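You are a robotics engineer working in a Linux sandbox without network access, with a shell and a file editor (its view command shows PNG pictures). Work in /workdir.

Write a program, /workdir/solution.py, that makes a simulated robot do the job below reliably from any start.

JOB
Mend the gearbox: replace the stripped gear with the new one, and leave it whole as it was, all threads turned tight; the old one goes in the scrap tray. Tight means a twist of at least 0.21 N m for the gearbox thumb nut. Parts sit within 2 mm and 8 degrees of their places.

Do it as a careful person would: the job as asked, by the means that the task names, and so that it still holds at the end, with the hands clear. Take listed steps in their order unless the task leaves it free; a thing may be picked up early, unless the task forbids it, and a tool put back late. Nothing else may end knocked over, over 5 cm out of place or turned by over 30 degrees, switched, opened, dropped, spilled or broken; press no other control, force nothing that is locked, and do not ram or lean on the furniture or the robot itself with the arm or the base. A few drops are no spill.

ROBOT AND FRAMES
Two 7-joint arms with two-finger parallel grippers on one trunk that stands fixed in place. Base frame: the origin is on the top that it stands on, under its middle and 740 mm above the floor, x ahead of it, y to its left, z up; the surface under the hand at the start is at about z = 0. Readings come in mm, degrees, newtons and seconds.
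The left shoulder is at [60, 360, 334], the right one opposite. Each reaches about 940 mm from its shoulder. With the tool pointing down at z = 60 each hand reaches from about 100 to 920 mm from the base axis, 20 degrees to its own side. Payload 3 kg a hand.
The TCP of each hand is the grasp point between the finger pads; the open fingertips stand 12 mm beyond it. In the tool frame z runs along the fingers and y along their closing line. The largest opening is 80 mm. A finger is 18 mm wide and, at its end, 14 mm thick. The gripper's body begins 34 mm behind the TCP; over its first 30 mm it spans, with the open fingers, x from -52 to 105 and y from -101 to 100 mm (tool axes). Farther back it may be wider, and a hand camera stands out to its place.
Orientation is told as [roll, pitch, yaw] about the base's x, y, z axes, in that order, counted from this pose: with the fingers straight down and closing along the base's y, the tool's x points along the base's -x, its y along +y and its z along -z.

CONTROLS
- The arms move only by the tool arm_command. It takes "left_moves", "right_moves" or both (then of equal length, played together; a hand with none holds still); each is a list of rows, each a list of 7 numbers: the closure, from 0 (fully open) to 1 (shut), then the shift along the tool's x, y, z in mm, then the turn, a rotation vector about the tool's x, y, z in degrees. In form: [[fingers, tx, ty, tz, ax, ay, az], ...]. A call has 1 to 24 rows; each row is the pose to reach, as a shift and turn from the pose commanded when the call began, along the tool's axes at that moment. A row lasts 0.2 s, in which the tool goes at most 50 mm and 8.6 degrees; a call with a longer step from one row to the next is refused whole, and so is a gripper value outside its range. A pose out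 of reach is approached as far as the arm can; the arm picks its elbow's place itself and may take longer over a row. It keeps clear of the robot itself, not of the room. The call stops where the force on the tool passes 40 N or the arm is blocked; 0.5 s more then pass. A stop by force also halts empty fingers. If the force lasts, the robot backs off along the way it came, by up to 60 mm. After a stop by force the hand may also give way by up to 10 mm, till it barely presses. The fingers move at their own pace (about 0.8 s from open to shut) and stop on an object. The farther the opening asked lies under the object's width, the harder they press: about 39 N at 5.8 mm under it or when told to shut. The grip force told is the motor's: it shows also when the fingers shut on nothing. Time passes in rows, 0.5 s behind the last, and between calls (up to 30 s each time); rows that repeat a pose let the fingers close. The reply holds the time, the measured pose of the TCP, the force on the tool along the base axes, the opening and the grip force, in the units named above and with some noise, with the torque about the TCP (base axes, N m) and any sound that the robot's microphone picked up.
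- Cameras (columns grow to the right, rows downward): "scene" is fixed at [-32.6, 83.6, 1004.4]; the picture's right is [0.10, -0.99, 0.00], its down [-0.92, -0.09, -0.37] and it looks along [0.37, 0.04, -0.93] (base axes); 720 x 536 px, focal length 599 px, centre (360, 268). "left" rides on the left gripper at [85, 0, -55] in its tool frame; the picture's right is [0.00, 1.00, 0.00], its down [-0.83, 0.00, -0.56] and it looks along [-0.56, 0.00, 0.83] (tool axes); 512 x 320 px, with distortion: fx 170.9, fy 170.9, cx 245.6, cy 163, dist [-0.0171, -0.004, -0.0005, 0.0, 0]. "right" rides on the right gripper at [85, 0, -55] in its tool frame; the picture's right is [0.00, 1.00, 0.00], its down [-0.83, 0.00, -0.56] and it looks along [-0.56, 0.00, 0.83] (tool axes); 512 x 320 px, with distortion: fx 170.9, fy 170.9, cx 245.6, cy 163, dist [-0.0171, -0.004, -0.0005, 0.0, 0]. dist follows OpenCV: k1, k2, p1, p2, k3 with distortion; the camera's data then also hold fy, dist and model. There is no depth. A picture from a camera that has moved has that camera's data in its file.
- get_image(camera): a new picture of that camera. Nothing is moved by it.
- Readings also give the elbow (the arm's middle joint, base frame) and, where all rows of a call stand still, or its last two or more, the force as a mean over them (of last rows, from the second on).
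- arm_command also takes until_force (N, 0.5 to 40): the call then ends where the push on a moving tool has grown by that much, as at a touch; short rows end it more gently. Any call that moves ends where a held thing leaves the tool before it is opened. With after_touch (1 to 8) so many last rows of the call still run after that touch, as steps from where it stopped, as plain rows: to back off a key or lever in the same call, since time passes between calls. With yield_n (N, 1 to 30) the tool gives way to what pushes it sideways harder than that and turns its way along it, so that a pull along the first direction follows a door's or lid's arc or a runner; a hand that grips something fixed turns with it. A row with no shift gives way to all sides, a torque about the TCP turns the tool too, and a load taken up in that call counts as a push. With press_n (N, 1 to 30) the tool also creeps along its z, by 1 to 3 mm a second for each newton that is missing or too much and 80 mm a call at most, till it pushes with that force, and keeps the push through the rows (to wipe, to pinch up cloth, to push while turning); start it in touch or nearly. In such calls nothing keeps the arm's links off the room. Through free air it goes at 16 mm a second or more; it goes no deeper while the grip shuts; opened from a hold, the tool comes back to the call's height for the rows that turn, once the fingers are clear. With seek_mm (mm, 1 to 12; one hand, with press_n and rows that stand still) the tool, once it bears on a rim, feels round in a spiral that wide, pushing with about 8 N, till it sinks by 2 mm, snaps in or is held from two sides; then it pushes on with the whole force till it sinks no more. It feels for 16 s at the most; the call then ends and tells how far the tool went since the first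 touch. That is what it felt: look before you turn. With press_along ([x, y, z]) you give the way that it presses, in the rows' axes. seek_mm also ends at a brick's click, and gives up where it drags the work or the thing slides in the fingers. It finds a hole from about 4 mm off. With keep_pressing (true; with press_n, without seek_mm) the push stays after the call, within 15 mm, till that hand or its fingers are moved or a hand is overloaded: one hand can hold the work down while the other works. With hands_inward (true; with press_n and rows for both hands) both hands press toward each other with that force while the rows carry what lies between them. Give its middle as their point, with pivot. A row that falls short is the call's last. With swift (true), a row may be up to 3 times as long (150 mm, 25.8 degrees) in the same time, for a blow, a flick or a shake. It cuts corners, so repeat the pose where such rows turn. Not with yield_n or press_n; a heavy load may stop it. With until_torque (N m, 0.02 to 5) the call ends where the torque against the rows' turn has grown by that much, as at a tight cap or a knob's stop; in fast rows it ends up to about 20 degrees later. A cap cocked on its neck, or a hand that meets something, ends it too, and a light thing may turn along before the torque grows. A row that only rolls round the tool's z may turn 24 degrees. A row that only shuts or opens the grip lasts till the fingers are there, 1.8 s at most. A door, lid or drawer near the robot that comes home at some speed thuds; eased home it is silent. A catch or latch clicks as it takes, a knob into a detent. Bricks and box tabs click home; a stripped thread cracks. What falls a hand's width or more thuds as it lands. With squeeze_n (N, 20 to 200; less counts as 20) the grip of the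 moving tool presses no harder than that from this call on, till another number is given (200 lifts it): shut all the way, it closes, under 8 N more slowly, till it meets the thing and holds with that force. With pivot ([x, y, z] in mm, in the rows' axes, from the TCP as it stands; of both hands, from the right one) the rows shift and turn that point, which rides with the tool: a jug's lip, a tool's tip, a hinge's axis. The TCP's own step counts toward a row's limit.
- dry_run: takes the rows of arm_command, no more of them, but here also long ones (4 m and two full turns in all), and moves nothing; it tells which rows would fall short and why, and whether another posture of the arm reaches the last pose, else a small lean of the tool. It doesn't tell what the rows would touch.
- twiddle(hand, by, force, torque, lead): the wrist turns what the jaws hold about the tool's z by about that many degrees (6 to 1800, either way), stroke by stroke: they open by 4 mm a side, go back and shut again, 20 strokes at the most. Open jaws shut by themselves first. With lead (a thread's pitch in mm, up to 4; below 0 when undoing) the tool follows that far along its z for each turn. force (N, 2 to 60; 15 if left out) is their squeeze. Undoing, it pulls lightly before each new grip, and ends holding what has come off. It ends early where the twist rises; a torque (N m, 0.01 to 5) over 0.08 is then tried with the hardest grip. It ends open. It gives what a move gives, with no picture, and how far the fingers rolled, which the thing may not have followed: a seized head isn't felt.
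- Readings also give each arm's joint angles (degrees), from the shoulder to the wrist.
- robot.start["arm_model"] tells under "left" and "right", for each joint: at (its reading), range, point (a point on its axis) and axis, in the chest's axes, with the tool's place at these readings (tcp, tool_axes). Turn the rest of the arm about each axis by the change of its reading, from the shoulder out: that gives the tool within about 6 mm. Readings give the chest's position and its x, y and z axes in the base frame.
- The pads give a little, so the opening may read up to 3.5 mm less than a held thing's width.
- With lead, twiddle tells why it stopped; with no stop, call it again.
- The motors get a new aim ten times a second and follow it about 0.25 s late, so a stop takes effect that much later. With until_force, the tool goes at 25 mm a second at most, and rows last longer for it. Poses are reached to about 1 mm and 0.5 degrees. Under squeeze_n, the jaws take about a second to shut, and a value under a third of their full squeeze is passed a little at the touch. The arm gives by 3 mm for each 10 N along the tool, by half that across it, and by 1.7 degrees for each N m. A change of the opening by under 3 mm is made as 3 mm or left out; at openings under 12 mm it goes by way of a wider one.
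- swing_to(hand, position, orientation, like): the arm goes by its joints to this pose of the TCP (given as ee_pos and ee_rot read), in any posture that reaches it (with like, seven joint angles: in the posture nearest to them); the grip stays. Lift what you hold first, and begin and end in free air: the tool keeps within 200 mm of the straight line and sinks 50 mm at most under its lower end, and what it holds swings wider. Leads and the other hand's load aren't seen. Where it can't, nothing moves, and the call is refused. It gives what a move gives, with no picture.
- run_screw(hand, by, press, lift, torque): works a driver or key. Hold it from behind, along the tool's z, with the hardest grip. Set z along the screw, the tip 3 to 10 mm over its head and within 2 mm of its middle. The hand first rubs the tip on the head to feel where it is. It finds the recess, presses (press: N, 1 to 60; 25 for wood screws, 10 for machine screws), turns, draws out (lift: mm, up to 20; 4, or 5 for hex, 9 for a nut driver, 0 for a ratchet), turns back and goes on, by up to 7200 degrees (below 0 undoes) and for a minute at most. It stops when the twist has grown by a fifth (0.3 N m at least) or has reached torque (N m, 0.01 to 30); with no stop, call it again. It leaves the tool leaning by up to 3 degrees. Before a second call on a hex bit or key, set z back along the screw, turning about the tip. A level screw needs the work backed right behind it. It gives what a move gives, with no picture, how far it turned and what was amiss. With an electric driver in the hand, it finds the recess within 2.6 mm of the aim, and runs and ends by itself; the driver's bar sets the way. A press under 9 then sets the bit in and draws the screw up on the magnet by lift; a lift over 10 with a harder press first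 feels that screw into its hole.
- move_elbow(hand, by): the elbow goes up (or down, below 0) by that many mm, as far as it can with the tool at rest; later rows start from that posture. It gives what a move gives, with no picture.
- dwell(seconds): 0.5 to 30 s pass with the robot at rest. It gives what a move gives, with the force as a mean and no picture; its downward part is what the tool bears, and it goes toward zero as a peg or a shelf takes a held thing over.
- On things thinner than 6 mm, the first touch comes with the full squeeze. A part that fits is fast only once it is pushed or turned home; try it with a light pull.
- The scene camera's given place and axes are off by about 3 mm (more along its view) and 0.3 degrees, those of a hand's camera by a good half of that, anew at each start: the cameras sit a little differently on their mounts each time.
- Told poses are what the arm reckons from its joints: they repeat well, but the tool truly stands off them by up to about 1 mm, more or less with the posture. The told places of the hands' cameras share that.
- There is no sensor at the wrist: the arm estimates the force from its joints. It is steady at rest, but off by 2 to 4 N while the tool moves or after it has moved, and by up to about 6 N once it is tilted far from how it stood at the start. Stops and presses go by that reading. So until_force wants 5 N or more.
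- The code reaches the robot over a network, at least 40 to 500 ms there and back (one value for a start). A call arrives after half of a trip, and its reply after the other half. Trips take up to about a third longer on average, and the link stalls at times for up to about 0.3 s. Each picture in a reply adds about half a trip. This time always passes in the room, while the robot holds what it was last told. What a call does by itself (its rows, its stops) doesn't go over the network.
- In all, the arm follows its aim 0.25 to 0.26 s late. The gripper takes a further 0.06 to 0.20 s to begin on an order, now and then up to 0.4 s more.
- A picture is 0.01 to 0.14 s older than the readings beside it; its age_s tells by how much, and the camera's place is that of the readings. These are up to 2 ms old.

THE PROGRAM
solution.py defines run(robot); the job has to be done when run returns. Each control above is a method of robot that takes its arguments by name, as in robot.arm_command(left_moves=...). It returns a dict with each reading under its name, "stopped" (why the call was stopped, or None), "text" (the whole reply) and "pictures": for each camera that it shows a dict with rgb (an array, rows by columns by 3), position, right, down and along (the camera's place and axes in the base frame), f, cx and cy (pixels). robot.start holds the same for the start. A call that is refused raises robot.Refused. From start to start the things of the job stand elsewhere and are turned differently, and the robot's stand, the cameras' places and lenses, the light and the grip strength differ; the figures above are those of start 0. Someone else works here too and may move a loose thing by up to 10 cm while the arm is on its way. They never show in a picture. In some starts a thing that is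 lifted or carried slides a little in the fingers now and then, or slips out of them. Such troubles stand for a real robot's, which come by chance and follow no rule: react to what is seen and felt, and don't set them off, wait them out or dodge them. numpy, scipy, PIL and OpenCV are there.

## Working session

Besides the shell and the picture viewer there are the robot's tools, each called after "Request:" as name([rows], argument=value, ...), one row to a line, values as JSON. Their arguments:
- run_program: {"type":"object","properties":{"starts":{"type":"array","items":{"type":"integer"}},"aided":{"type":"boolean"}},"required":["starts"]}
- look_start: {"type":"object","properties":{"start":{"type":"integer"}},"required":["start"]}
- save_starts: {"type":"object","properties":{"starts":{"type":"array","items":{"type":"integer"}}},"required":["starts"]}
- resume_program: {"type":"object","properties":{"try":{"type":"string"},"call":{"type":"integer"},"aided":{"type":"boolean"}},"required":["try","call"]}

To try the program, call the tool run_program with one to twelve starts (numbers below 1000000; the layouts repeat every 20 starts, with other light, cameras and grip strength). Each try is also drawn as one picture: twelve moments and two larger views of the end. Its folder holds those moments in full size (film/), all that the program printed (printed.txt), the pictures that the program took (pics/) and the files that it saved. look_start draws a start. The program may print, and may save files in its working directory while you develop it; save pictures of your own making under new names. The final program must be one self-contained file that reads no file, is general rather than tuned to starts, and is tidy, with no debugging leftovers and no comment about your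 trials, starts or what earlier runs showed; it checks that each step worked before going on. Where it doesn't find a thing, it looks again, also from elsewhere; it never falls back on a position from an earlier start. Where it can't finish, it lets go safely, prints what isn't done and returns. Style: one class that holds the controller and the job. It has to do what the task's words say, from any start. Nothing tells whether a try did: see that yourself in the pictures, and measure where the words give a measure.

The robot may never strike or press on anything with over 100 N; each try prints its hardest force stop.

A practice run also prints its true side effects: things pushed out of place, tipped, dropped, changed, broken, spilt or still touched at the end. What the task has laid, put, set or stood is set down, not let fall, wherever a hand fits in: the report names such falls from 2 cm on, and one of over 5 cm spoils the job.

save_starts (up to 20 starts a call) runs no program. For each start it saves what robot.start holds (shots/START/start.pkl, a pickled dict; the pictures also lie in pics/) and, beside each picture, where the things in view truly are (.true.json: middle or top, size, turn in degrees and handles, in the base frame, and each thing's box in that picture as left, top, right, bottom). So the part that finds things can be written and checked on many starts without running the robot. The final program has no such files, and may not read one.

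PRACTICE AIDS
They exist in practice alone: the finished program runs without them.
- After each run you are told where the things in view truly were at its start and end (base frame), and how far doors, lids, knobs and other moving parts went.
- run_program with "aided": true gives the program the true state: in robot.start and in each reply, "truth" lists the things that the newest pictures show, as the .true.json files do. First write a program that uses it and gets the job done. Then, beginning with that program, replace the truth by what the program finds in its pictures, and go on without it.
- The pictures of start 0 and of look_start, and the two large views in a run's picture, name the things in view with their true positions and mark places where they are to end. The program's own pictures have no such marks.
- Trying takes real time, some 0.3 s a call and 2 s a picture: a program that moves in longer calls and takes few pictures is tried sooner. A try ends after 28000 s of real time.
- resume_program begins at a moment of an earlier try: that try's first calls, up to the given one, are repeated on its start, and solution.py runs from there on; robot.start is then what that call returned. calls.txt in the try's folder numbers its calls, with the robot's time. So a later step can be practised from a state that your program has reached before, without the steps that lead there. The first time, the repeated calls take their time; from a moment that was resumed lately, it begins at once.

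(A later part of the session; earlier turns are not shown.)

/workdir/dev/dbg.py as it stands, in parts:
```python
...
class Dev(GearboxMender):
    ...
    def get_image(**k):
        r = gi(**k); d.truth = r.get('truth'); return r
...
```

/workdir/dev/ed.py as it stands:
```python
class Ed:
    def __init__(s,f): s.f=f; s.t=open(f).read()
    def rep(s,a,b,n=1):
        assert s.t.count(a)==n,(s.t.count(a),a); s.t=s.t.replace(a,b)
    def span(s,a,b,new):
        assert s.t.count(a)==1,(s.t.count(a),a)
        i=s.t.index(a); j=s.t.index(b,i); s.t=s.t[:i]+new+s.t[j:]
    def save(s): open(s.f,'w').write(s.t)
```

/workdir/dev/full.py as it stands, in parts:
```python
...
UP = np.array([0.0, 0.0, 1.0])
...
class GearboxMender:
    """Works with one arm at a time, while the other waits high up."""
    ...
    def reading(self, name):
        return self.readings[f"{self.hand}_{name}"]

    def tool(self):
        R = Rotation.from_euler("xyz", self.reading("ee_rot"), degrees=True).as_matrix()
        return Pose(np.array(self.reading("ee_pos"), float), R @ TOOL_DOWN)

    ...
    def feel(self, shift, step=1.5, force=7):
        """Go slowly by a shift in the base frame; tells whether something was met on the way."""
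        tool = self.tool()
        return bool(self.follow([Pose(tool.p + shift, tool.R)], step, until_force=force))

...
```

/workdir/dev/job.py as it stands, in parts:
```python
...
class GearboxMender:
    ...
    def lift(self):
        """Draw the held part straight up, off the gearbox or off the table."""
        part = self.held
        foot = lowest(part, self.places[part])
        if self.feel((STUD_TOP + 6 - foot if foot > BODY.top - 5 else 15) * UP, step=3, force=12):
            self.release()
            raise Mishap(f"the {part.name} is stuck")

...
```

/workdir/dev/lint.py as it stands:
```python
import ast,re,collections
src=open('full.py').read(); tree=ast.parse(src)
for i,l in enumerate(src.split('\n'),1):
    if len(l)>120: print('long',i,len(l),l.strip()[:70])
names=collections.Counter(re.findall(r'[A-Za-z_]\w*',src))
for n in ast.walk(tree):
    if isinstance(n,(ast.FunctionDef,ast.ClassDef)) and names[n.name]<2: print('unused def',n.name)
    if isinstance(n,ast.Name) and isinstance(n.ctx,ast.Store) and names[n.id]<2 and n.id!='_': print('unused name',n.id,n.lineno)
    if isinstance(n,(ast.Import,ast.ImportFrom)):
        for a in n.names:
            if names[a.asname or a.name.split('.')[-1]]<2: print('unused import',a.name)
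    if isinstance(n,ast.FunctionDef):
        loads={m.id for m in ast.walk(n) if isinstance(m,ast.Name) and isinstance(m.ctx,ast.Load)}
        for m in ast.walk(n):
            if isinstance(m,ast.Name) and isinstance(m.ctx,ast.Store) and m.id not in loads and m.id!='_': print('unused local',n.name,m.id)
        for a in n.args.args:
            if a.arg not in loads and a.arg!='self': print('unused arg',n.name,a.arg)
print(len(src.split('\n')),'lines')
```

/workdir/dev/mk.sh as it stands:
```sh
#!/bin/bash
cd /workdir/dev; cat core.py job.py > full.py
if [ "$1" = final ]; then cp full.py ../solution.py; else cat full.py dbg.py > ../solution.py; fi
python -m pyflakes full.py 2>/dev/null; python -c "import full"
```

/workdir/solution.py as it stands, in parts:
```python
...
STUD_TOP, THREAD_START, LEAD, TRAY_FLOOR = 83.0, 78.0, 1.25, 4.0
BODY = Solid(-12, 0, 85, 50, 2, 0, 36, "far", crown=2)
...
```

```bash
cd /workdir; cat runs/045_start155/printed.txt; for r in 047 048 049 050 051 052 053 054; do echo == $r; cat runs/${r}_start155/printed.txt | cut -c1-250 | head -24; done; sed -n 1,110p dev/core.py
```

```text
Trying again: the thumb nut is stuck.
Trying again: the thumb nut does not turn.
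Trying again: the bridge bar is no longer where it was.
Trying again: the bridge bar could not be gripped where it lay.
The gearbox is mended.
== 047
['t: 111.4', 'right_ee_pos: [308.5, 13.1, 99.5]', 'right_ee_rot: [0.0, -0.1, 67.9]', 'right_contact_force: [-0.4, -2.4, -1.6]', 'right_ft_torque: [0.18, -0.04, 0.05]', 'right_gripper_width: 26.9', 'right_grasp_force: 35.0', "stopped in row 4 (right h
== 048
['t: 131.8', 'right_ee_pos: [308.2, 13.0, 91.7]', 'right_ee_rot: [-0.2, 0.4, 47.3]', 'right_contact_force: [-1.1, -0.7, -1.0]', 'right_ft_torque: [-0.12, 0.11, 0.11]', 'right_gripper_width: 27.2', 'right_grasp_force: 35.0', 'stops so far: 1, the hard
== 049
['t: 96.0', 'right_ee_pos: [308.7, 14.2, 91.6]', 'right_ee_rot: [0.1, 0.1, 158.4]', 'right_contact_force: [0.4, 0.3, 1.7]', 'right_ft_torque: [-0.25, 0.29, 0.01]', 'right_gripper_width: 27.2', 'right_grasp_force: 35.0']
== 050
['t: 106.6', 'right_ee_pos: [308.6, 14.0, 92.7]', 'right_ee_rot: [0.0, -0.1, 158.5]', 'right_contact_force: [-2.6, 1.0, 2.3]', 'right_ft_torque: [-0.25, 0.08, 0.0]', 'right_gripper_width: 27.2', 'right_grasp_force: 35.0']
== 051
['t: 126.8', 'right_ee_pos: [307.5, 12.1, 92.2]', 'right_ee_rot: [0.1, 0.0, 158.1]', 'right_contact_force: [-6.6, -4.5, 2.6]', 'right_ft_torque: [0.06, 0.06, -0.26]', 'right_gripper_width: 27.2', 'right_grasp_force: 34.9']
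== 052
start [308.9, 13.0, 91.9] [0.0, -0.2, 67.9] [-0.3, -0.2, 1.2] [-0.04, 0.21, -0.04] 27.2 
     [{'centre': [309.0, 1.0, 42.0], 'yaw': -89.0, 'tilt': 0}, {'centre': [309.0, 13.0, 85.0], 'yaw': -87.0, 'tilt': 0}]
dict_keys(['name', 'centre', 'size', 'yaw', 'tilt', 'foot_top_z'])
ccw [309.1, 12.9, 91.9] [-0.1, -0.1, 88.0] [-0.3, -1.7, -0.3] [0.14, 0.02, 0.12] 27.2 
     [{'centre': [309.0, 1.0, 42.0], 'yaw': -89.0, 'tilt': 0}, {'centre': [309.0, 13.0, 85.0], 'yaw': -67.0, 'tilt': 0}]
ccw [308.7, 13.3, 91.9] [-0.1, -0.1, 107.9] [0.1, -0.2, 0.2] [-0.03, 0.17, 0.05] 27.2 
     [{'centre': [309.0, 1.0, 42.0], 'yaw': -89.0, 'tilt': 0}, {'centre': [309.0, 14.0, 85.0], 'yaw': -47.0, 'tilt': 0}]
ccw [308.9, 13.3, 91.9] [-0.1, 0.0, 127.8] [1.6, -1.4, 1.3] [0.03, 0.22, 0.04] 27.2 
     [{'centre': [309.0, 1.0, 42.0], 'yaw': -89.0, 'tilt': 0}, {'centre': [309.0, 14.0, 85.0], 'yaw': -27.0, 'tilt': 0}]
lift [308.6, 13.2, 104.4] [-0.1, 0.0, 127.9] [0.8, -0.9, -0.3] [0.07, 0.33, 0.02] 27.2 
     [{'centre': [309.0, 1.0, 42.0], 'yaw': -89.0, 'tilt': 0}, {'centre': [308.0, 14.0, 98.0], 'yaw': -27.0, 'tilt': 0}]
== 053
start [309.0, 13.9, 91.7] [0.1, 0.0, 158.2] [-0.1, 0.8, 1.5] [-0.13, 0.11, -0.07] 27.2 
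     [{'centre': [309.0, 1.0, 42.0], 'yaw': -89.0, 'tilt': 0}, {'centre': [309.0, 14.0, 85.0], 'yaw': 93.0, 'tilt': 0}]
dict_keys(['name', 'centre', 'size', 'yaw', 'tilt', 'foot_top_z'])
ccw [308.8, 13.9, 91.7] [0.1, 0.1, 178.2] [0.9, -0.8, 1.1] [0.0, 0.22, -0.01] 27.2 
     [{'centre': [309.0, 1.0, 42.0], 'yaw': -89.0, 'tilt': 0}, {'centre': [309.0, 13.0, 85.0], 'yaw': 113.0, 'tilt': 0}]
ccw [308.8, 14.0, 91.7] [0.1, 0.1, -162.1] [-1.2, -1.2, 2.0] [-0.01, -0.04, 0.05] 27.2 
     [{'centre': [309.0, 1.0, 42.0], 'yaw': -89.0, 'tilt': 0}, {'centre': [309.0, 13.0, 85.0], 'yaw': 133.0, 'tilt': 0}]
ccw [309.3, 13.7, 91.7] [-0.1, 0.2, -141.7] [-0.6, -0.1, 2.2] [-0.02, 0.2, 0.11] 27.2 
     [{'centre': [309.0, 1.0, 42.0], 'yaw': -89.0, 'tilt': 0}, {'centre': [309.0, 13.0, 85.0], 'yaw': 153.0, 'tilt': 0}]
lift [309.4, 13.2, 104.1] [-0.1, 0.2, -141.9] [-0.2, -1.2, -0.4] [0.03, 0.36, -0.06] 27.2 
     [{'centre': [309.0, 1.0, 42.0], 'yaw': -89.0, 'tilt': 0}, {'centre': [309.0, 13.0, 97.0], 'yaw': 153.0, 'tilt': 0}]
== 054
lift [308.8, 12.8, 93.6] 67.9 [-0.7, -1.3, -1.0] 0.19 27.2  [([309.0, 1.0, 42.0], -89.0, 0), ([309.0, 13.0, 87.0], -87.0, 0)] []
lift [308.9, 12.7, 94.6] 67.9 [-0.7, -1.4, -0.9] 0.13 27.2  [([309.0, 1.0, 42.0], -89.0, 0), ([309.0, 13.0, 88.0], -87.0, 0)] []
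lift [308.8, 12.8, 96.8] 67.9 [-0.1, -0.9, -2.8] 0.02 27.2  [([309.0, 1.0, 42.0], -89.0, 0), ([309.0, 13.0, 90.0], -87.0, 0)] []
ccw [309.3, 13.3, 96.4] 77.7 [-1.3, -0.8, -0.2] 0.1 27.2  [([309.0, 1.0, 42.0], -89.0, 0), ([309.0, 14.0, 89.0], -77.0, 0)] []
ccw [309.0, 13.5, 96.8] 87.7 [-0.7, -0.5, 0.8] 0.27 27.2  [([309.0, 1.0, 42.0], -89.0, 0), ([309.0, 14.0, 90.0], -67.0, 0)] []
ccw [309.3, 13.0, 96.4] 97.7 [-1.0, 0.5, -0.1] 0.11 27.2  [([309.0, 1.0, 42.0], -89.0, 0), ([309.0, 13.0, 89.0], -57.0, 0)] []
lift [308.6, 13.4, 108.7] 98.1 [-1.3, -0.1, -1.1] -0.09 27.2  [([309.0, 1.0, 42.0], -89.0, 0), ([309.0, 14.0, 102.0], -56.0, 0)] []
"""Mends the gearbox: its stripped gear goes in the scrap tray, the new one takes its place.

Things are found by colour in the hand cameras' pictures and then measured by laying the edges of
their known shapes on the edges seen. Lengths are in mm and angles in degrees.
"""
from collections import namedtuple
from dataclasses import dataclass, replace
from functools import partial
from itertools import product

import cv2
import numpy as np
from scipy import ndimage
from scipy.spatial.transform import Rotation


# ---------------------------------------------------------------- geometry

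Pose = namedtuple("Pose", "p R")
UP = np.array([0.0, 0.0, 1.0])
TOOL_DOWN = np.diag([-1.0, 1.0, -1.0])


def turn(vector):
    return Rotation.from_rotvec(vector, degrees=True).as_matrix()


def turn_vector(R):
    return Rotation.from_matrix(R).as_rotvec(degrees=True)


def heading(R):
    return np.degrees(np.arctan2(R[1, 0] - R[0, 1], R[0, 0] + R[1, 1]))


def bearing(vector):
    return np.degrees(np.arctan2(vector[1], vector[0]))


def tilt(pose):
    return np.degrees(np.arccos(np.clip(pose.R[2, 2], -1, 1)))


def direction(angle):
    return np.stack([np.cos(np.radians(angle)), np.sin(np.radians(angle))], -1)


def wrap(angle, period=360.0):
    return (angle + period / 2) % period - period / 2


def at_height(xy, z):
    return np.concatenate([xy, np.full((*np.shape(xy)[:-1], 1), float(z))], -1)


def toward(source, target):
    """The level direction from one point to another."""
    return at_height(direction(bearing(target - source)), 0)


def upright(xy, z, yaw=0.0):
    return Pose(at_height(xy, z), turn(yaw * UP))


def pointing_down(xy, z, yaw=0.0, lean=(0, 0)):
    """A tool pose; lean is its roll and its pitch, which raises the camera's side."""
    return Pose(at_height(xy, z), Rotation.from_euler("ZXY", [yaw, *lean], degrees=True).as_matrix() @ TOOL_DOWN)


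def raised(pose, by):
    return Pose(pose.p + by * UP, pose.R)


def backed(pose, by):
    return Pose(pose.p - by * pose.R[:, 2], pose.R)


def spun(pose, by):
    return Pose(pose.p, pose.R @ turn(by * UP))


def compose(a, b):
    return Pose(a.p + a.R @ b.p, a.R @ b.R)


def inverse(pose):
    return Pose(-pose.p @ pose.R, pose.R.T)


def to_base(pose, points):
    return points @ pose.R.T + pose.p


def to_local(pose, points):
    return (points - pose.p) @ pose.R


def apart(a, b):
    return np.linalg.norm(a.p[:2] - b.p[:2])


def gap(a, b):
    """The distance and the angle between two poses."""
    return np.linalg.norm(b.p - a.p), np.linalg.norm(turn_vector(a.R.T @ b.R))


def between(a, b, share):
    return Pose(a.p + share * (b.p - a.p), a.R @ turn(share * turn_vector(a.R.T @ b.R)))
```

```bash
cd /workdir; grep -n "STUD_TOP\|THREAD_START\|^LEAD" dev/core.py | head; cat dev/core.py dev/job.py > /tmp/full.py; cp /tmp/full.py solution.py; cat >> solution.py <<'EOF'

def run(robot):
    m = GearboxMender.__new__(GearboxMender)
    m.robot, m.readings, m.hand, m.held = robot, robot.start, "right", None
    m.openings = {"right": 0, "left": 80}
    print('start', m.tool().p)
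    print(m.feel(13 * UP, step=1.5, force=12), m.tool().p, m.reading("contact_force"))
    r = robot.get_image(camera="right")
    print([(t['name'], t['centre']) for t in r['truth'] if 'nut' in t['name']])
EOF
```

```text
162:STUD_TOP, THREAD_START, LEAD, TRAY_FLOOR = 83.0, 78.0, 1.25, 4.0
170:    [BODY, PINION, PLATFORM, CORK, disc(-52, 0, 21, 60, 66), disc(-52, 0, 3, 66, 74), disc(0, 0, 4, 36, STUD_TOP),
```

Request:
resume_program(try="045_start155", call=49, aided=true)

```text
start 155: the program ran to its end; ended at 112 s after 2 calls; force stops 0; side effects: pan nut is still touched; picture: runs/055_start155/film.png
truly, at the start (base frame, mm): gearbox body middle [309.0, 1.0, 42.0], turned -89.0 degrees; camera platform middle [310.0, -39.0, 57.0], turned -89.0 degrees; new gear middle [307.0, -214.0, 15.0], turned -89.0 degrees; bridge bar middle [309.0, 13.0, 66.0], turned -89.0 degrees; gearbox thumb nut middle [309.0, 13.0, 77.0], turned -89.0 degrees; stripped gear middle [311.0, 13.0, 51.0], turned -89.0 degrees; pan scrap top [414.0, 235.0, 4.0], turned -56.0 degrees; scrap tray middle [414.0, 235.0, 15.0], turned -56.0 degrees; gearbox leaflet middle [620.0, 2.0, 133.0], turned -91.0 degrees; spares tray middle [342.0, -238.0, 6.0], turned -89.0 degrees
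truly, at the end (base frame, mm): gearbox body middle [309.0, 1.0, 42.0], turned -89.0 degrees; camera platform middle [310.0, -39.0, 57.0], turned -89.0 degrees; new gear middle [307.0, -214.0, 15.0], turned -89.0 degrees; bridge bar middle [309.0, 13.0, 66.0], turned -89.0 degrees; gearbox thumb nut middle [309.0, 14.0, 98.0], turned -87.0 degrees; stripped gear middle [311.0, 13.0, 51.0], turned -89.0 degrees; pan scrap top [414.0, 235.0, 4.0], turned -56.0 degrees; scrap tray middle [414.0, 235.0, 15.0], turned -56.0 degrees; spares tray middle [342.0, -238.0, 6.0], turned -89.0 degrees; gearbox leaflet middle [620.0, 2.0, 133.0], turned -91.0 degrees
start [308.9  13.   91.9]
False [308.8  13.2 105.2] [-0.2, -0.3, -1.0]
[('gearbox thumb nut', [309.0, 14.0, 98.0])]
```

```bash
cd /workdir/dev; cat > /tmp/e.py <<'EOF'
from ed import Ed
e=Ed('job.py')
e.rep('''        if self.feel((STUD_TOP + 6 - foot if foot > BODY.top - 5 else 15) * UP, step=3, force=12):''',
      '''        if self.feel((STUD_TOP + 6 - foot if foot > BODY.top - 5 else 15) * UP, force=12):''')
e.rep('''        """Draw the held part straight up, off the gearbox or off the table."""''',
      '''        """Draw the held part slowly straight up, off the gearbox or off the table."""''')
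e.save()
EOF
PYTHONPATH=. python /tmp/e.py; cp job.py job_v42.py; ./mk.sh final; diff /tmp/final_v41.py ../solution.py; python lint.py
```

```text
1156c1156
<         """Draw the held part straight up, off the gearbox or off the table."""
---
>         """Draw the held part slowly straight up, off the gearbox or off the table."""
1159c1159
<         if self.feel((STUD_TOP + 6 - foot if foot > BODY.top - 5 else 15) * UP, step=3, force=12):
---
>         if self.feel((STUD_TOP + 6 - foot if foot > BODY.top - 5 else 15) * UP, force=12):
unused local likely_places score
unused local likely_places score
unused def __init__
1428 lines
```

Request:
run_program(starts=[158,159,160,161,162,163,164,165,166,167,168,169])

```text
start 158: the program ran to its end; ended at 464 s after 256 calls; force stops 0; side effects: none; picture: runs/056_start158/film.png
truly, at the start (base frame, mm): gearbox body middle [233.0, 29.0, 42.0], turned -113.0 degrees; camera platform middle [218.0, -8.0, 57.0], turned -113.0 degrees; bridge bar middle [238.0, 40.0, 66.0], turned -113.0 degrees; gearbox thumb nut middle [238.0, 40.0, 77.0], turned -113.0 degrees; stripped gear middle [239.0, 39.0, 51.0], turned -113.0 degrees; pan scrap top [348.0, 245.0, 4.0], turned -112.0 degrees; scrap tray middle [348.0, 245.0, 15.0], turned -112.0 degrees; gearbox leaflet middle [606.0, 11.0, 133.0], turned -93.0 degrees; spares tray middle [335.0, -240.0, 6.0], turned -90.0 degrees
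truly, at the end (base frame, mm): gearbox body middle [232.0, 31.0, 42.0], turned -111.0 degrees; camera platform middle [218.0, -6.0, 57.0], turned -111.0 degrees; new gear middle [236.0, 42.0, 51.0], turned -97.0 degrees; bridge bar middle [237.0, 42.0, 66.0], turned -111.0 degrees; gearbox thumb nut middle [237.0, 42.0, 77.0], turned 103.0 degrees; stripped gear middle [349.0, 241.0, 15.0], turned -136.0 degrees; pan scrap top [348.0, 245.0, 4.0], turned -112.0 degrees
The gearbox is mended.

start 159: the program ran to its end; ended at 549 s after 258 calls; force stops 0; side effects: none; picture: runs/056_start159/film.png
truly, at the start (base frame, mm): gearbox body middle [310.0, 57.0, 42.0], turned -89.0 degrees; camera platform middle [310.0, 17.0, 57.0], turned -89.0 degrees; new gear middle [308.0, -159.0, 15.0], turned -89.0 degrees; bridge bar middle [309.0, 69.0, 66.0], turned -89.0 degrees; gearbox thumb nut middle [309.0, 69.0, 77.0], turned -89.0 degrees; stripped gear middle [311.0, 69.0, 51.0], turned -89.0 degrees; pan scrap top [407.0, 305.0, 4.0], turned -84.0 degrees; gearbox leaflet middle [619.0, 36.0, 133.0], turned -92.0 degrees; scrap tray middle [407.0, 305.0, 15.0], turned -84.0 degrees; spares tray middle [343.0, -183.0, 6.0], turned -89.0 degrees
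truly, at the end (base frame, mm): gearbox body middle [309.0, 57.0, 42.0], turned -89.0 degrees; camera platform middle [310.0, 17.0, 57.0], turned -89.0 degrees; new gear middle [309.0, 69.0, 51.0], turned -75.0 degrees; bridge bar middle [309.0, 69.0, 66.0], turned -89.0 degrees; gearbox thumb nut middle [309.0, 69.0, 77.0], turned 165.0 degrees; stripped gear middle [405.0, 300.0, 15.0], turned -160.0 degrees; pan scrap top [407.0, 305.0, 4.0], turned -84.0 degrees
The gearbox is mended.

start 160: the program ran to its end; ended at 553 s after 255 calls; force stops 0; side effects: none; picture: runs/056_start160/film.png
truly, at the start (base frame, mm): gearbox body middle [255.0, 50.0, 42.0], turned -90.0 degrees; camera platform middle [255.0, 10.0, 57.0], turned -90.0 degrees; new gear middle [250.0, -165.0, 15.0], turned -90.0 degrees; bridge bar middle [255.0, 62.0, 66.0], turned -90.0 degrees; gearbox thumb nut middle [255.0, 62.0, 77.0], turned -90.0 degrees; stripped gear middle [257.0, 62.0, 51.0], turned -90.0 degrees; pan scrap top [299.0, 325.0, 4.0], turned -88.0 degrees; gearbox leaflet middle [566.0, 43.0, 133.0], turned -90.0 degrees; scrap tray middle [299.0, 325.0, 15.0], turned -88.0 degrees; spares tray middle [285.0, -190.0, 6.0], turned -90.0 degrees
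truly, at the end (base frame, mm): gearbox body middle [255.0, 50.0, 42.0], turned -90.0 degrees; camera platform middle [255.0, 10.0, 57.0], turned -89.0 degrees; new gear middle [255.0, 62.0, 51.0], turned -16.0 degrees; bridge bar middle [255.0, 62.0, 66.0], turned -90.0 degrees; gearbox thumb nut middle [255.0, 62.0, 77.0], turned 169.0 degrees; stripped gear middle [299.0, 324.0, 15.0], turned -60.0 degrees; pan scrap top [299.0, 325.0, 4.0], turned -88.0 degrees
Trying again: the new gear is no longer where it was.
The gearbox is mended.

start 161: the program ran to its end; ended at 901 s after 396 calls; force stops 0; side effects: none; picture: runs/056_start161/film.png
truly, at the start (base frame, mm): gearbox body middle [312.0, 3.0, 42.0], turned -88.0 degrees; camera platform middle [314.0, -37.0, 57.0], turned -88.0 degrees; new gear middle [314.0, -212.0, 15.0], turned -88.0 degrees; bridge bar middle [312.0, 15.0, 66.0], turned -88.0 degrees; gearbox thumb nut middle [312.0, 15.0, 77.0], turned -88.0 degrees; stripped gear middle [313.0, 15.0, 51.0], turned -88.0 degrees; pan scrap top [386.0, 247.0, 4.0], turned -91.0 degrees; gearbox leaflet middle [580.0, 56.0, 133.0], turned -91.0 degrees; spares tray middle [350.0, -236.0, 6.0], turned -88.0 degrees; scrap tray middle [386.0, 247.0, 15.0], turned -91.0 degrees
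truly, at the end (base frame, mm): gearbox body middle [312.0, 3.0, 42.0], turned -89.0 degrees; camera platform middle [313.0, -36.0, 57.0], turned -88.0 degrees; new gear middle [311.0, 15.0, 51.0], turned -75.0 degrees; bridge bar middle [312.0, 16.0, 66.0], turned -89.0 degrees; gearbox thumb nut middle [312.0, 15.0, 77.0], turned -2.0 degrees; stripped gear middle [388.0, 244.0, 15.0], turned -156.0 degrees; pan scrap top [386.0, 247.0, 4.0], turned -91.0 degrees
Trying again: the bridge bar has slipped out of the fingers.
Trying again: the bridge bar has slipped out of the fingers.
Trying again: the bridge bar has slipped out of the fingers.
The gearbox is mended.

start 162: the program ran to its end; ended at 591 s after 300 calls; force stops 0; side effects: none; picture: runs/056_start162/film.png
truly, at the start (base frame, mm): gearbox body middle [305.0, -100.0, 42.0], turned -90.0 degrees; camera platform middle [305.0, -140.0, 57.0], turned -90.0 degrees; new gear middle [300.0, -315.0, 15.0], turned -90.0 degrees; bridge bar middle [305.0, -88.0, 66.0], turned -90.0 degrees; gearbox thumb nut middle [305.0, -88.0, 77.0], turned -90.0 degrees; stripped gear middle [307.0, -88.0, 51.0], turned -90.0 degrees; pan scrap top [333.0, 135.0, 4.0], turned -91.0 degrees; gearbox leaflet middle [552.0, 20.0, 133.0], turned -81.0 degrees; spares tray middle [335.0, -340.0, 6.0], turned -90.0 degrees; scrap tray middle [333.0, 135.0, 15.0], turned -91.0 degrees
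truly, at the end (base frame, mm): gearbox body middle [304.0, -100.0, 42.0], turned -90.0 degrees; camera platform middle [305.0, -140.0, 57.0], turned -88.0 degrees; new gear middle [304.0, -88.0, 51.0], turned -1.0 degrees; bridge bar middle [305.0, -88.0, 66.0], turned -89.0 degrees; gearbox thumb nut middle [304.0, -88.0, 77.0], turned 156.0 degrees; stripped gear middle [333.0, 140.0, 15.0], turned -30.0 degrees; pan scrap top [333.0, 135.0, 4.0], turned -91.0 degrees
Trying again: the thumb nut has slipped out of the fingers.
The gearbox is mended.

start 163: the program ran to its end; ended at 526 s after 220 calls; force stops 0; side effects: none; picture: runs/056_start163/film.png
truly, at the start (base frame, mm): gearbox body middle [200.0, 1.0, 42.0], turned -105.0 degrees; camera platform middle [189.0, -37.0, 57.0], turned -105.0 degrees; new gear middle [250.0, -265.0, 15.0], turned -90.0 degrees; bridge bar middle [203.0, 13.0, 66.0], turned -105.0 degrees; gearbox thumb nut middle [203.0, 13.0, 77.0], turned -105.0 degrees; stripped gear middle [204.0, 12.0, 51.0], turned -105.0 degrees; pan scrap top [286.0, 199.0, 4.0], turned -96.0 degrees; gearbox leaflet middle [538.0, 5.0, 133.0], turned -95.0 degrees; spares tray middle [285.0, -290.0, 6.0], turned -90.0 degrees; scrap tray middle [286.0, 199.0, 15.0], turned -96.0 degrees
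truly, at the end (base frame, mm): gearbox body middle [200.0, 2.0, 42.0], turned -105.0 degrees; camera platform middle [189.0, -37.0, 57.0], turned -104.0 degrees; new gear middle [203.0, 13.0, 51.0], turned -76.0 degrees; bridge bar middle [203.0, 13.0, 66.0], turned -105.0 degrees; gearbox thumb nut middle [203.0, 13.0, 77.0], turned 130.0 degrees; stripped gear middle [286.0, 195.0, 15.0], turned -135.0 degrees; pan scrap top [286.0, 199.0, 4.0], turned -96.0 degrees
The gearbox is mended.

start 164: the program ran to its end; ended at 481 s after 243 calls; force stops 0; side effects: none; picture: runs/056_start164/film.png
truly, at the start (base frame, mm): gearbox body middle [310.0, -142.0, 42.0], turned -81.0 degrees; camera platform middle [316.0, -182.0, 57.0], turned -81.0 degrees; new gear middle [339.0, -355.0, 15.0], turned -81.0 degrees; bridge bar middle [308.0, -131.0, 66.0], turned -81.0 degrees; gearbox thumb nut middle [308.0, -131.0, 77.0], turned -81.0 degrees; stripped gear middle [310.0, -130.0, 51.0], turned -81.0 degrees; gearbox leaflet middle [545.0, -18.0, 133.0], turned -91.0 degrees; spares tray middle [377.0, -375.0, 6.0], turned -81.0 degrees; scrap tray middle [344.0, 127.0, 15.0], turned -108.0 degrees
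truly, at the end (base frame, mm): gearbox body middle [310.0, -142.0, 42.0], turned -81.0 degrees; camera platform middle [316.0, -182.0, 57.0], turned -80.0 degrees; new gear middle [308.0, -130.0, 51.0], turned -51.0 degrees; bridge bar middle [308.0, -130.0, 66.0], turned -81.0 degrees; gearbox thumb nut middle [308.0, -130.0, 77.0], turned -140.0 degrees; stripped gear middle [346.0, 125.0, 15.0], turned -135.0 degrees; pan scrap top [344.0, 127.0, 4.0], turned -108.0 degrees
The gearbox is mended.

start 165: the program ran to its end; ended at 456 s after 237 calls; force stops 0; side effects: none; picture: runs/056_start165/film.png
truly, at the start (base frame, mm): gearbox body middle [305.0, 0.0, 42.0], turned -90.0 degrees; camera platform middle [305.0, -40.0, 57.0], turned -90.0 degrees; new gear middle [300.0, -215.0, 15.0], turned -90.0 degrees; bridge bar middle [305.0, 12.0, 66.0], turned -90.0 degrees; gearbox thumb nut middle [305.0, 12.0, 77.0], turned -90.0 degrees; stripped gear middle [307.0, 12.0, 51.0], turned -90.0 degrees; pan scrap top [365.0, 228.0, 4.0], turned -90.0 degrees; gearbox leaflet middle [575.0, 66.0, 133.0], turned -82.0 degrees; scrap tray middle [365.0, 228.0, 15.0], turned -90.0 degrees; spares tray middle [335.0, -240.0, 6.0], turned -90.0 degrees
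truly, at the end (base frame, mm): gearbox body middle [305.0, 0.0, 42.0], turned -90.0 degrees; camera platform middle [305.0, -40.0, 57.0], turned -90.0 degrees; new gear middle [305.0, 12.0, 51.0], turned -76.0 degrees; bridge bar middle [305.0, 12.0, 66.0], turned -90.0 degrees; gearbox thumb nut middle [305.0, 12.0, 77.0], turned -16.0 degrees; stripped gear middle [364.0, 223.0, 15.0], turned 159.0 degrees; pan scrap top [365.0, 228.0, 4.0], turned -90.0 degrees
Trying again: the thumb nut has slipped out of the fingers.
The gearbox is mended.

start 166: the program ran to its end; ended at 528 s after 246 calls; force stops 0; side effects: none; picture: runs/056_start166/film.png
truly, at the start (base frame, mm): gearbox body middle [255.0, -50.0, 42.0], turned -90.0 degrees; camera platform middle [255.0, -90.0, 57.0], turned -90.0 degrees; new gear middle [250.0, -265.0, 15.0], turned -90.0 degrees; bridge bar middle [255.0, -38.0, 66.0], turned -90.0 degrees; gearbox thumb nut middle [255.0, -38.0, 77.0], turned -90.0 degrees; stripped gear middle [257.0, -38.0, 51.0], turned -90.0 degrees; pan scrap top [319.0, 211.0, 4.0], turned -77.0 degrees; gearbox leaflet middle [545.0, 66.0, 133.0], turned -87.0 degrees; spares tray middle [285.0, -290.0, 6.0], turned -90.0 degrees; scrap tray middle [319.0, 211.0, 15.0], turned -77.0 degrees
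truly, at the end (base frame, mm): gearbox body middle [255.0, -50.0, 42.0], turned -90.0 degrees; camera platform middle [255.0, -90.0, 57.0], turned -90.0 degrees; new gear middle [255.0, -37.0, 51.0], turned 1.0 degrees; bridge bar middle [255.0, -37.0, 66.0], turned -90.0 degrees; gearbox thumb nut middle [255.0, -38.0, 77.0], turned 169.0 degrees; stripped gear middle [317.0, 208.0, 15.0], turned -180.0 degrees; pan scrap top [319.0, 211.0, 4.0], turned -77.0 degrees
The gearbox is mended.

start 167: the program ran to its end; ended at 517 s after 246 calls; force stops 0; side effects: none; picture: runs/056_start167/film.png
truly, at the start (base frame, mm): gearbox body middle [305.0, 0.0, 42.0], turned -90.0 degrees; camera platform middle [305.0, -40.0, 57.0], turned -90.0 degrees; new gear middle [300.0, -215.0, 15.0], turned -90.0 degrees; bridge bar middle [305.0, 12.0, 66.0], turned -90.0 degrees; gearbox thumb nut middle [305.0, 12.0, 77.0], turned -90.0 degrees; stripped gear middle [307.0, 12.0, 51.0], turned -90.0 degrees; pan scrap top [363.0, 246.0, 4.0], turned -61.0 degrees; gearbox leaflet middle [587.0, -70.0, 133.0], turned -95.0 degrees; scrap tray middle [363.0, 246.0, 15.0], turned -61.0 degrees
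truly, at the end (base frame, mm): gearbox body middle [303.0, 1.0, 42.0], turned -93.0 degrees; camera platform middle [302.0, -39.0, 57.0], turned -91.0 degrees; new gear middle [304.0, 13.0, 51.0], turned -78.0 degrees; bridge bar middle [304.0, 13.0, 66.0], turned -93.0 degrees; gearbox thumb nut middle [304.0, 13.0, 77.0], turned -24.0 degrees; stripped gear middle [364.0, 242.0, 15.0], turned -145.0 degrees; pan scrap top [363.0, 246.0, 4.0], turned -61.0 degrees
The gearbox is mended.

start 168: the program ran to its end; ended at 551 s after 261 calls; force stops 0; side effects: none; picture: runs/056_start168/film.png
truly, at the start (base frame, mm): gearbox body middle [253.0, 83.0, 42.0], turned -107.0 degrees; camera platform middle [241.0, 45.0, 57.0], turned -107.0 degrees; bridge bar middle [256.0, 95.0, 66.0], turned -107.0 degrees; gearbox thumb nut middle [256.0, 95.0, 77.0], turned -107.0 degrees; stripped gear middle [258.0, 94.0, 51.0], turned -107.0 degrees; pan scrap top [375.0, 280.0, 4.0], turned -93.0 degrees; gearbox leaflet middle [630.0, 97.0, 133.0], turned -91.0 degrees; scrap tray middle [375.0, 280.0, 15.0], turned -93.0 degrees; spares tray middle [335.0, -190.0, 6.0], turned -90.0 degrees
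truly, at the end (base frame, mm): gearbox body middle [252.0, 85.0, 42.0], turned -106.0 degrees; camera platform middle [241.0, 46.0, 57.0], turned -106.0 degrees; new gear middle [256.0, 97.0, 51.0], turned -91.0 degrees; bridge bar middle [256.0, 96.0, 66.0], turned -106.0 degrees; gearbox thumb nut middle [255.0, 96.0, 77.0], turned -121.0 degrees; stripped gear middle [376.0, 277.0, 15.0], turned -135.0 degrees; pan scrap top [375.0, 280.0, 4.0], turned -93.0 degrees
Trying again: the bridge bar is no longer where it was.
The gearbox is mended.

start 169: the program ran to its end; ended at 533 s after 251 calls; force stops 0; side effects: none; picture: runs/056_start169/film.png
truly, at the start (base frame, mm): gearbox body middle [192.0, 80.0, 42.0], turned -114.0 degrees; camera platform middle [176.0, 43.0, 57.0], turned -114.0 degrees; new gear middle [250.0, -165.0, 15.0], turned -90.0 degrees; bridge bar middle [196.0, 91.0, 66.0], turned -114.0 degrees; gearbox thumb nut middle [196.0, 91.0, 77.0], turned -114.0 degrees; stripped gear middle [198.0, 90.0, 51.0], turned -114.0 degrees; pan scrap top [335.0, 312.0, 4.0], turned -90.0 degrees; gearbox leaflet middle [567.0, 53.0, 133.0], turned -89.0 degrees; spares tray middle [285.0, -190.0, 6.0], turned -90.0 degrees; scrap tray middle [335.0, 312.0, 15.0], turned -90.0 degrees
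truly, at the end (base frame, mm): gearbox body middle [192.0, 80.0, 42.0], turned -114.0 degrees; camera platform middle [176.0, 43.0, 57.0], turned -115.0 degrees; new gear middle [197.0, 91.0, 51.0], turned 37.0 degrees; bridge bar middle [197.0, 91.0, 66.0], turned -114.0 degrees; gearbox thumb nut middle [197.0, 91.0, 77.0], turned 113.0 degrees; stripped gear middle [337.0, 308.0, 15.0], turned -136.0 degrees; pan scrap top [335.0, 312.0, 4.0], turned -90.0 degrees
The gearbox is mended.
```

View /workdir/runs/056_start161/film.png

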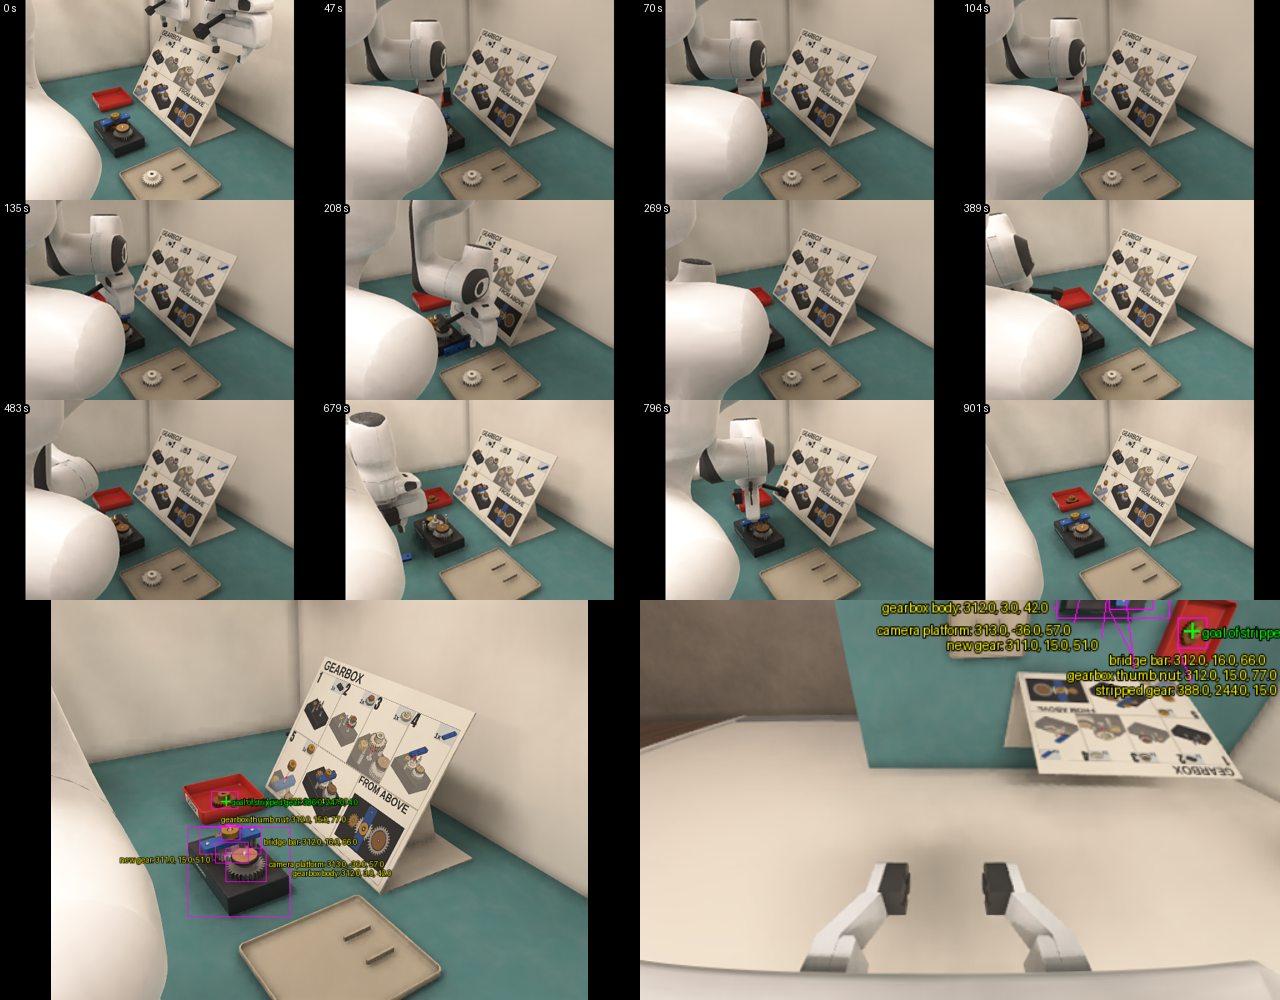

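```bash
cd /workdir; ls runs/056_start161 runs/056_start161/film | head -40; cat dev/core.py dev/job.py | cmp - solution.py && echo same; grep -n "open(\|pickle\|truth\|print(" solution.py; awk 'length>120' solution.py | wc -l; grep -n "^class \|^def run" solution.py
```

```text
runs/056_start161:
calls.txt
film
film.png
pics
printed.txt
solution.py

runs/056_start161/film:
00_0s.png
01_47s.png
02_70s.png
03_104s.png
04_135s.png
05_208s.png
06_269s.png
07_389s.png
08_483s.png
09_679s.png
10_796s.png
11_901s.png
same
1389:                print(f"Trying again: {mishap}.")
1404:            print(f"Giving up: {mishap}.")
1423:        print(f"Not done: {'; '.join(to_do)}." if to_do else "The gearbox is mended.")
0
126:class Thing:
603:class Mishap(Exception):
607:class GearboxMender:
1426:def run(robot):
```

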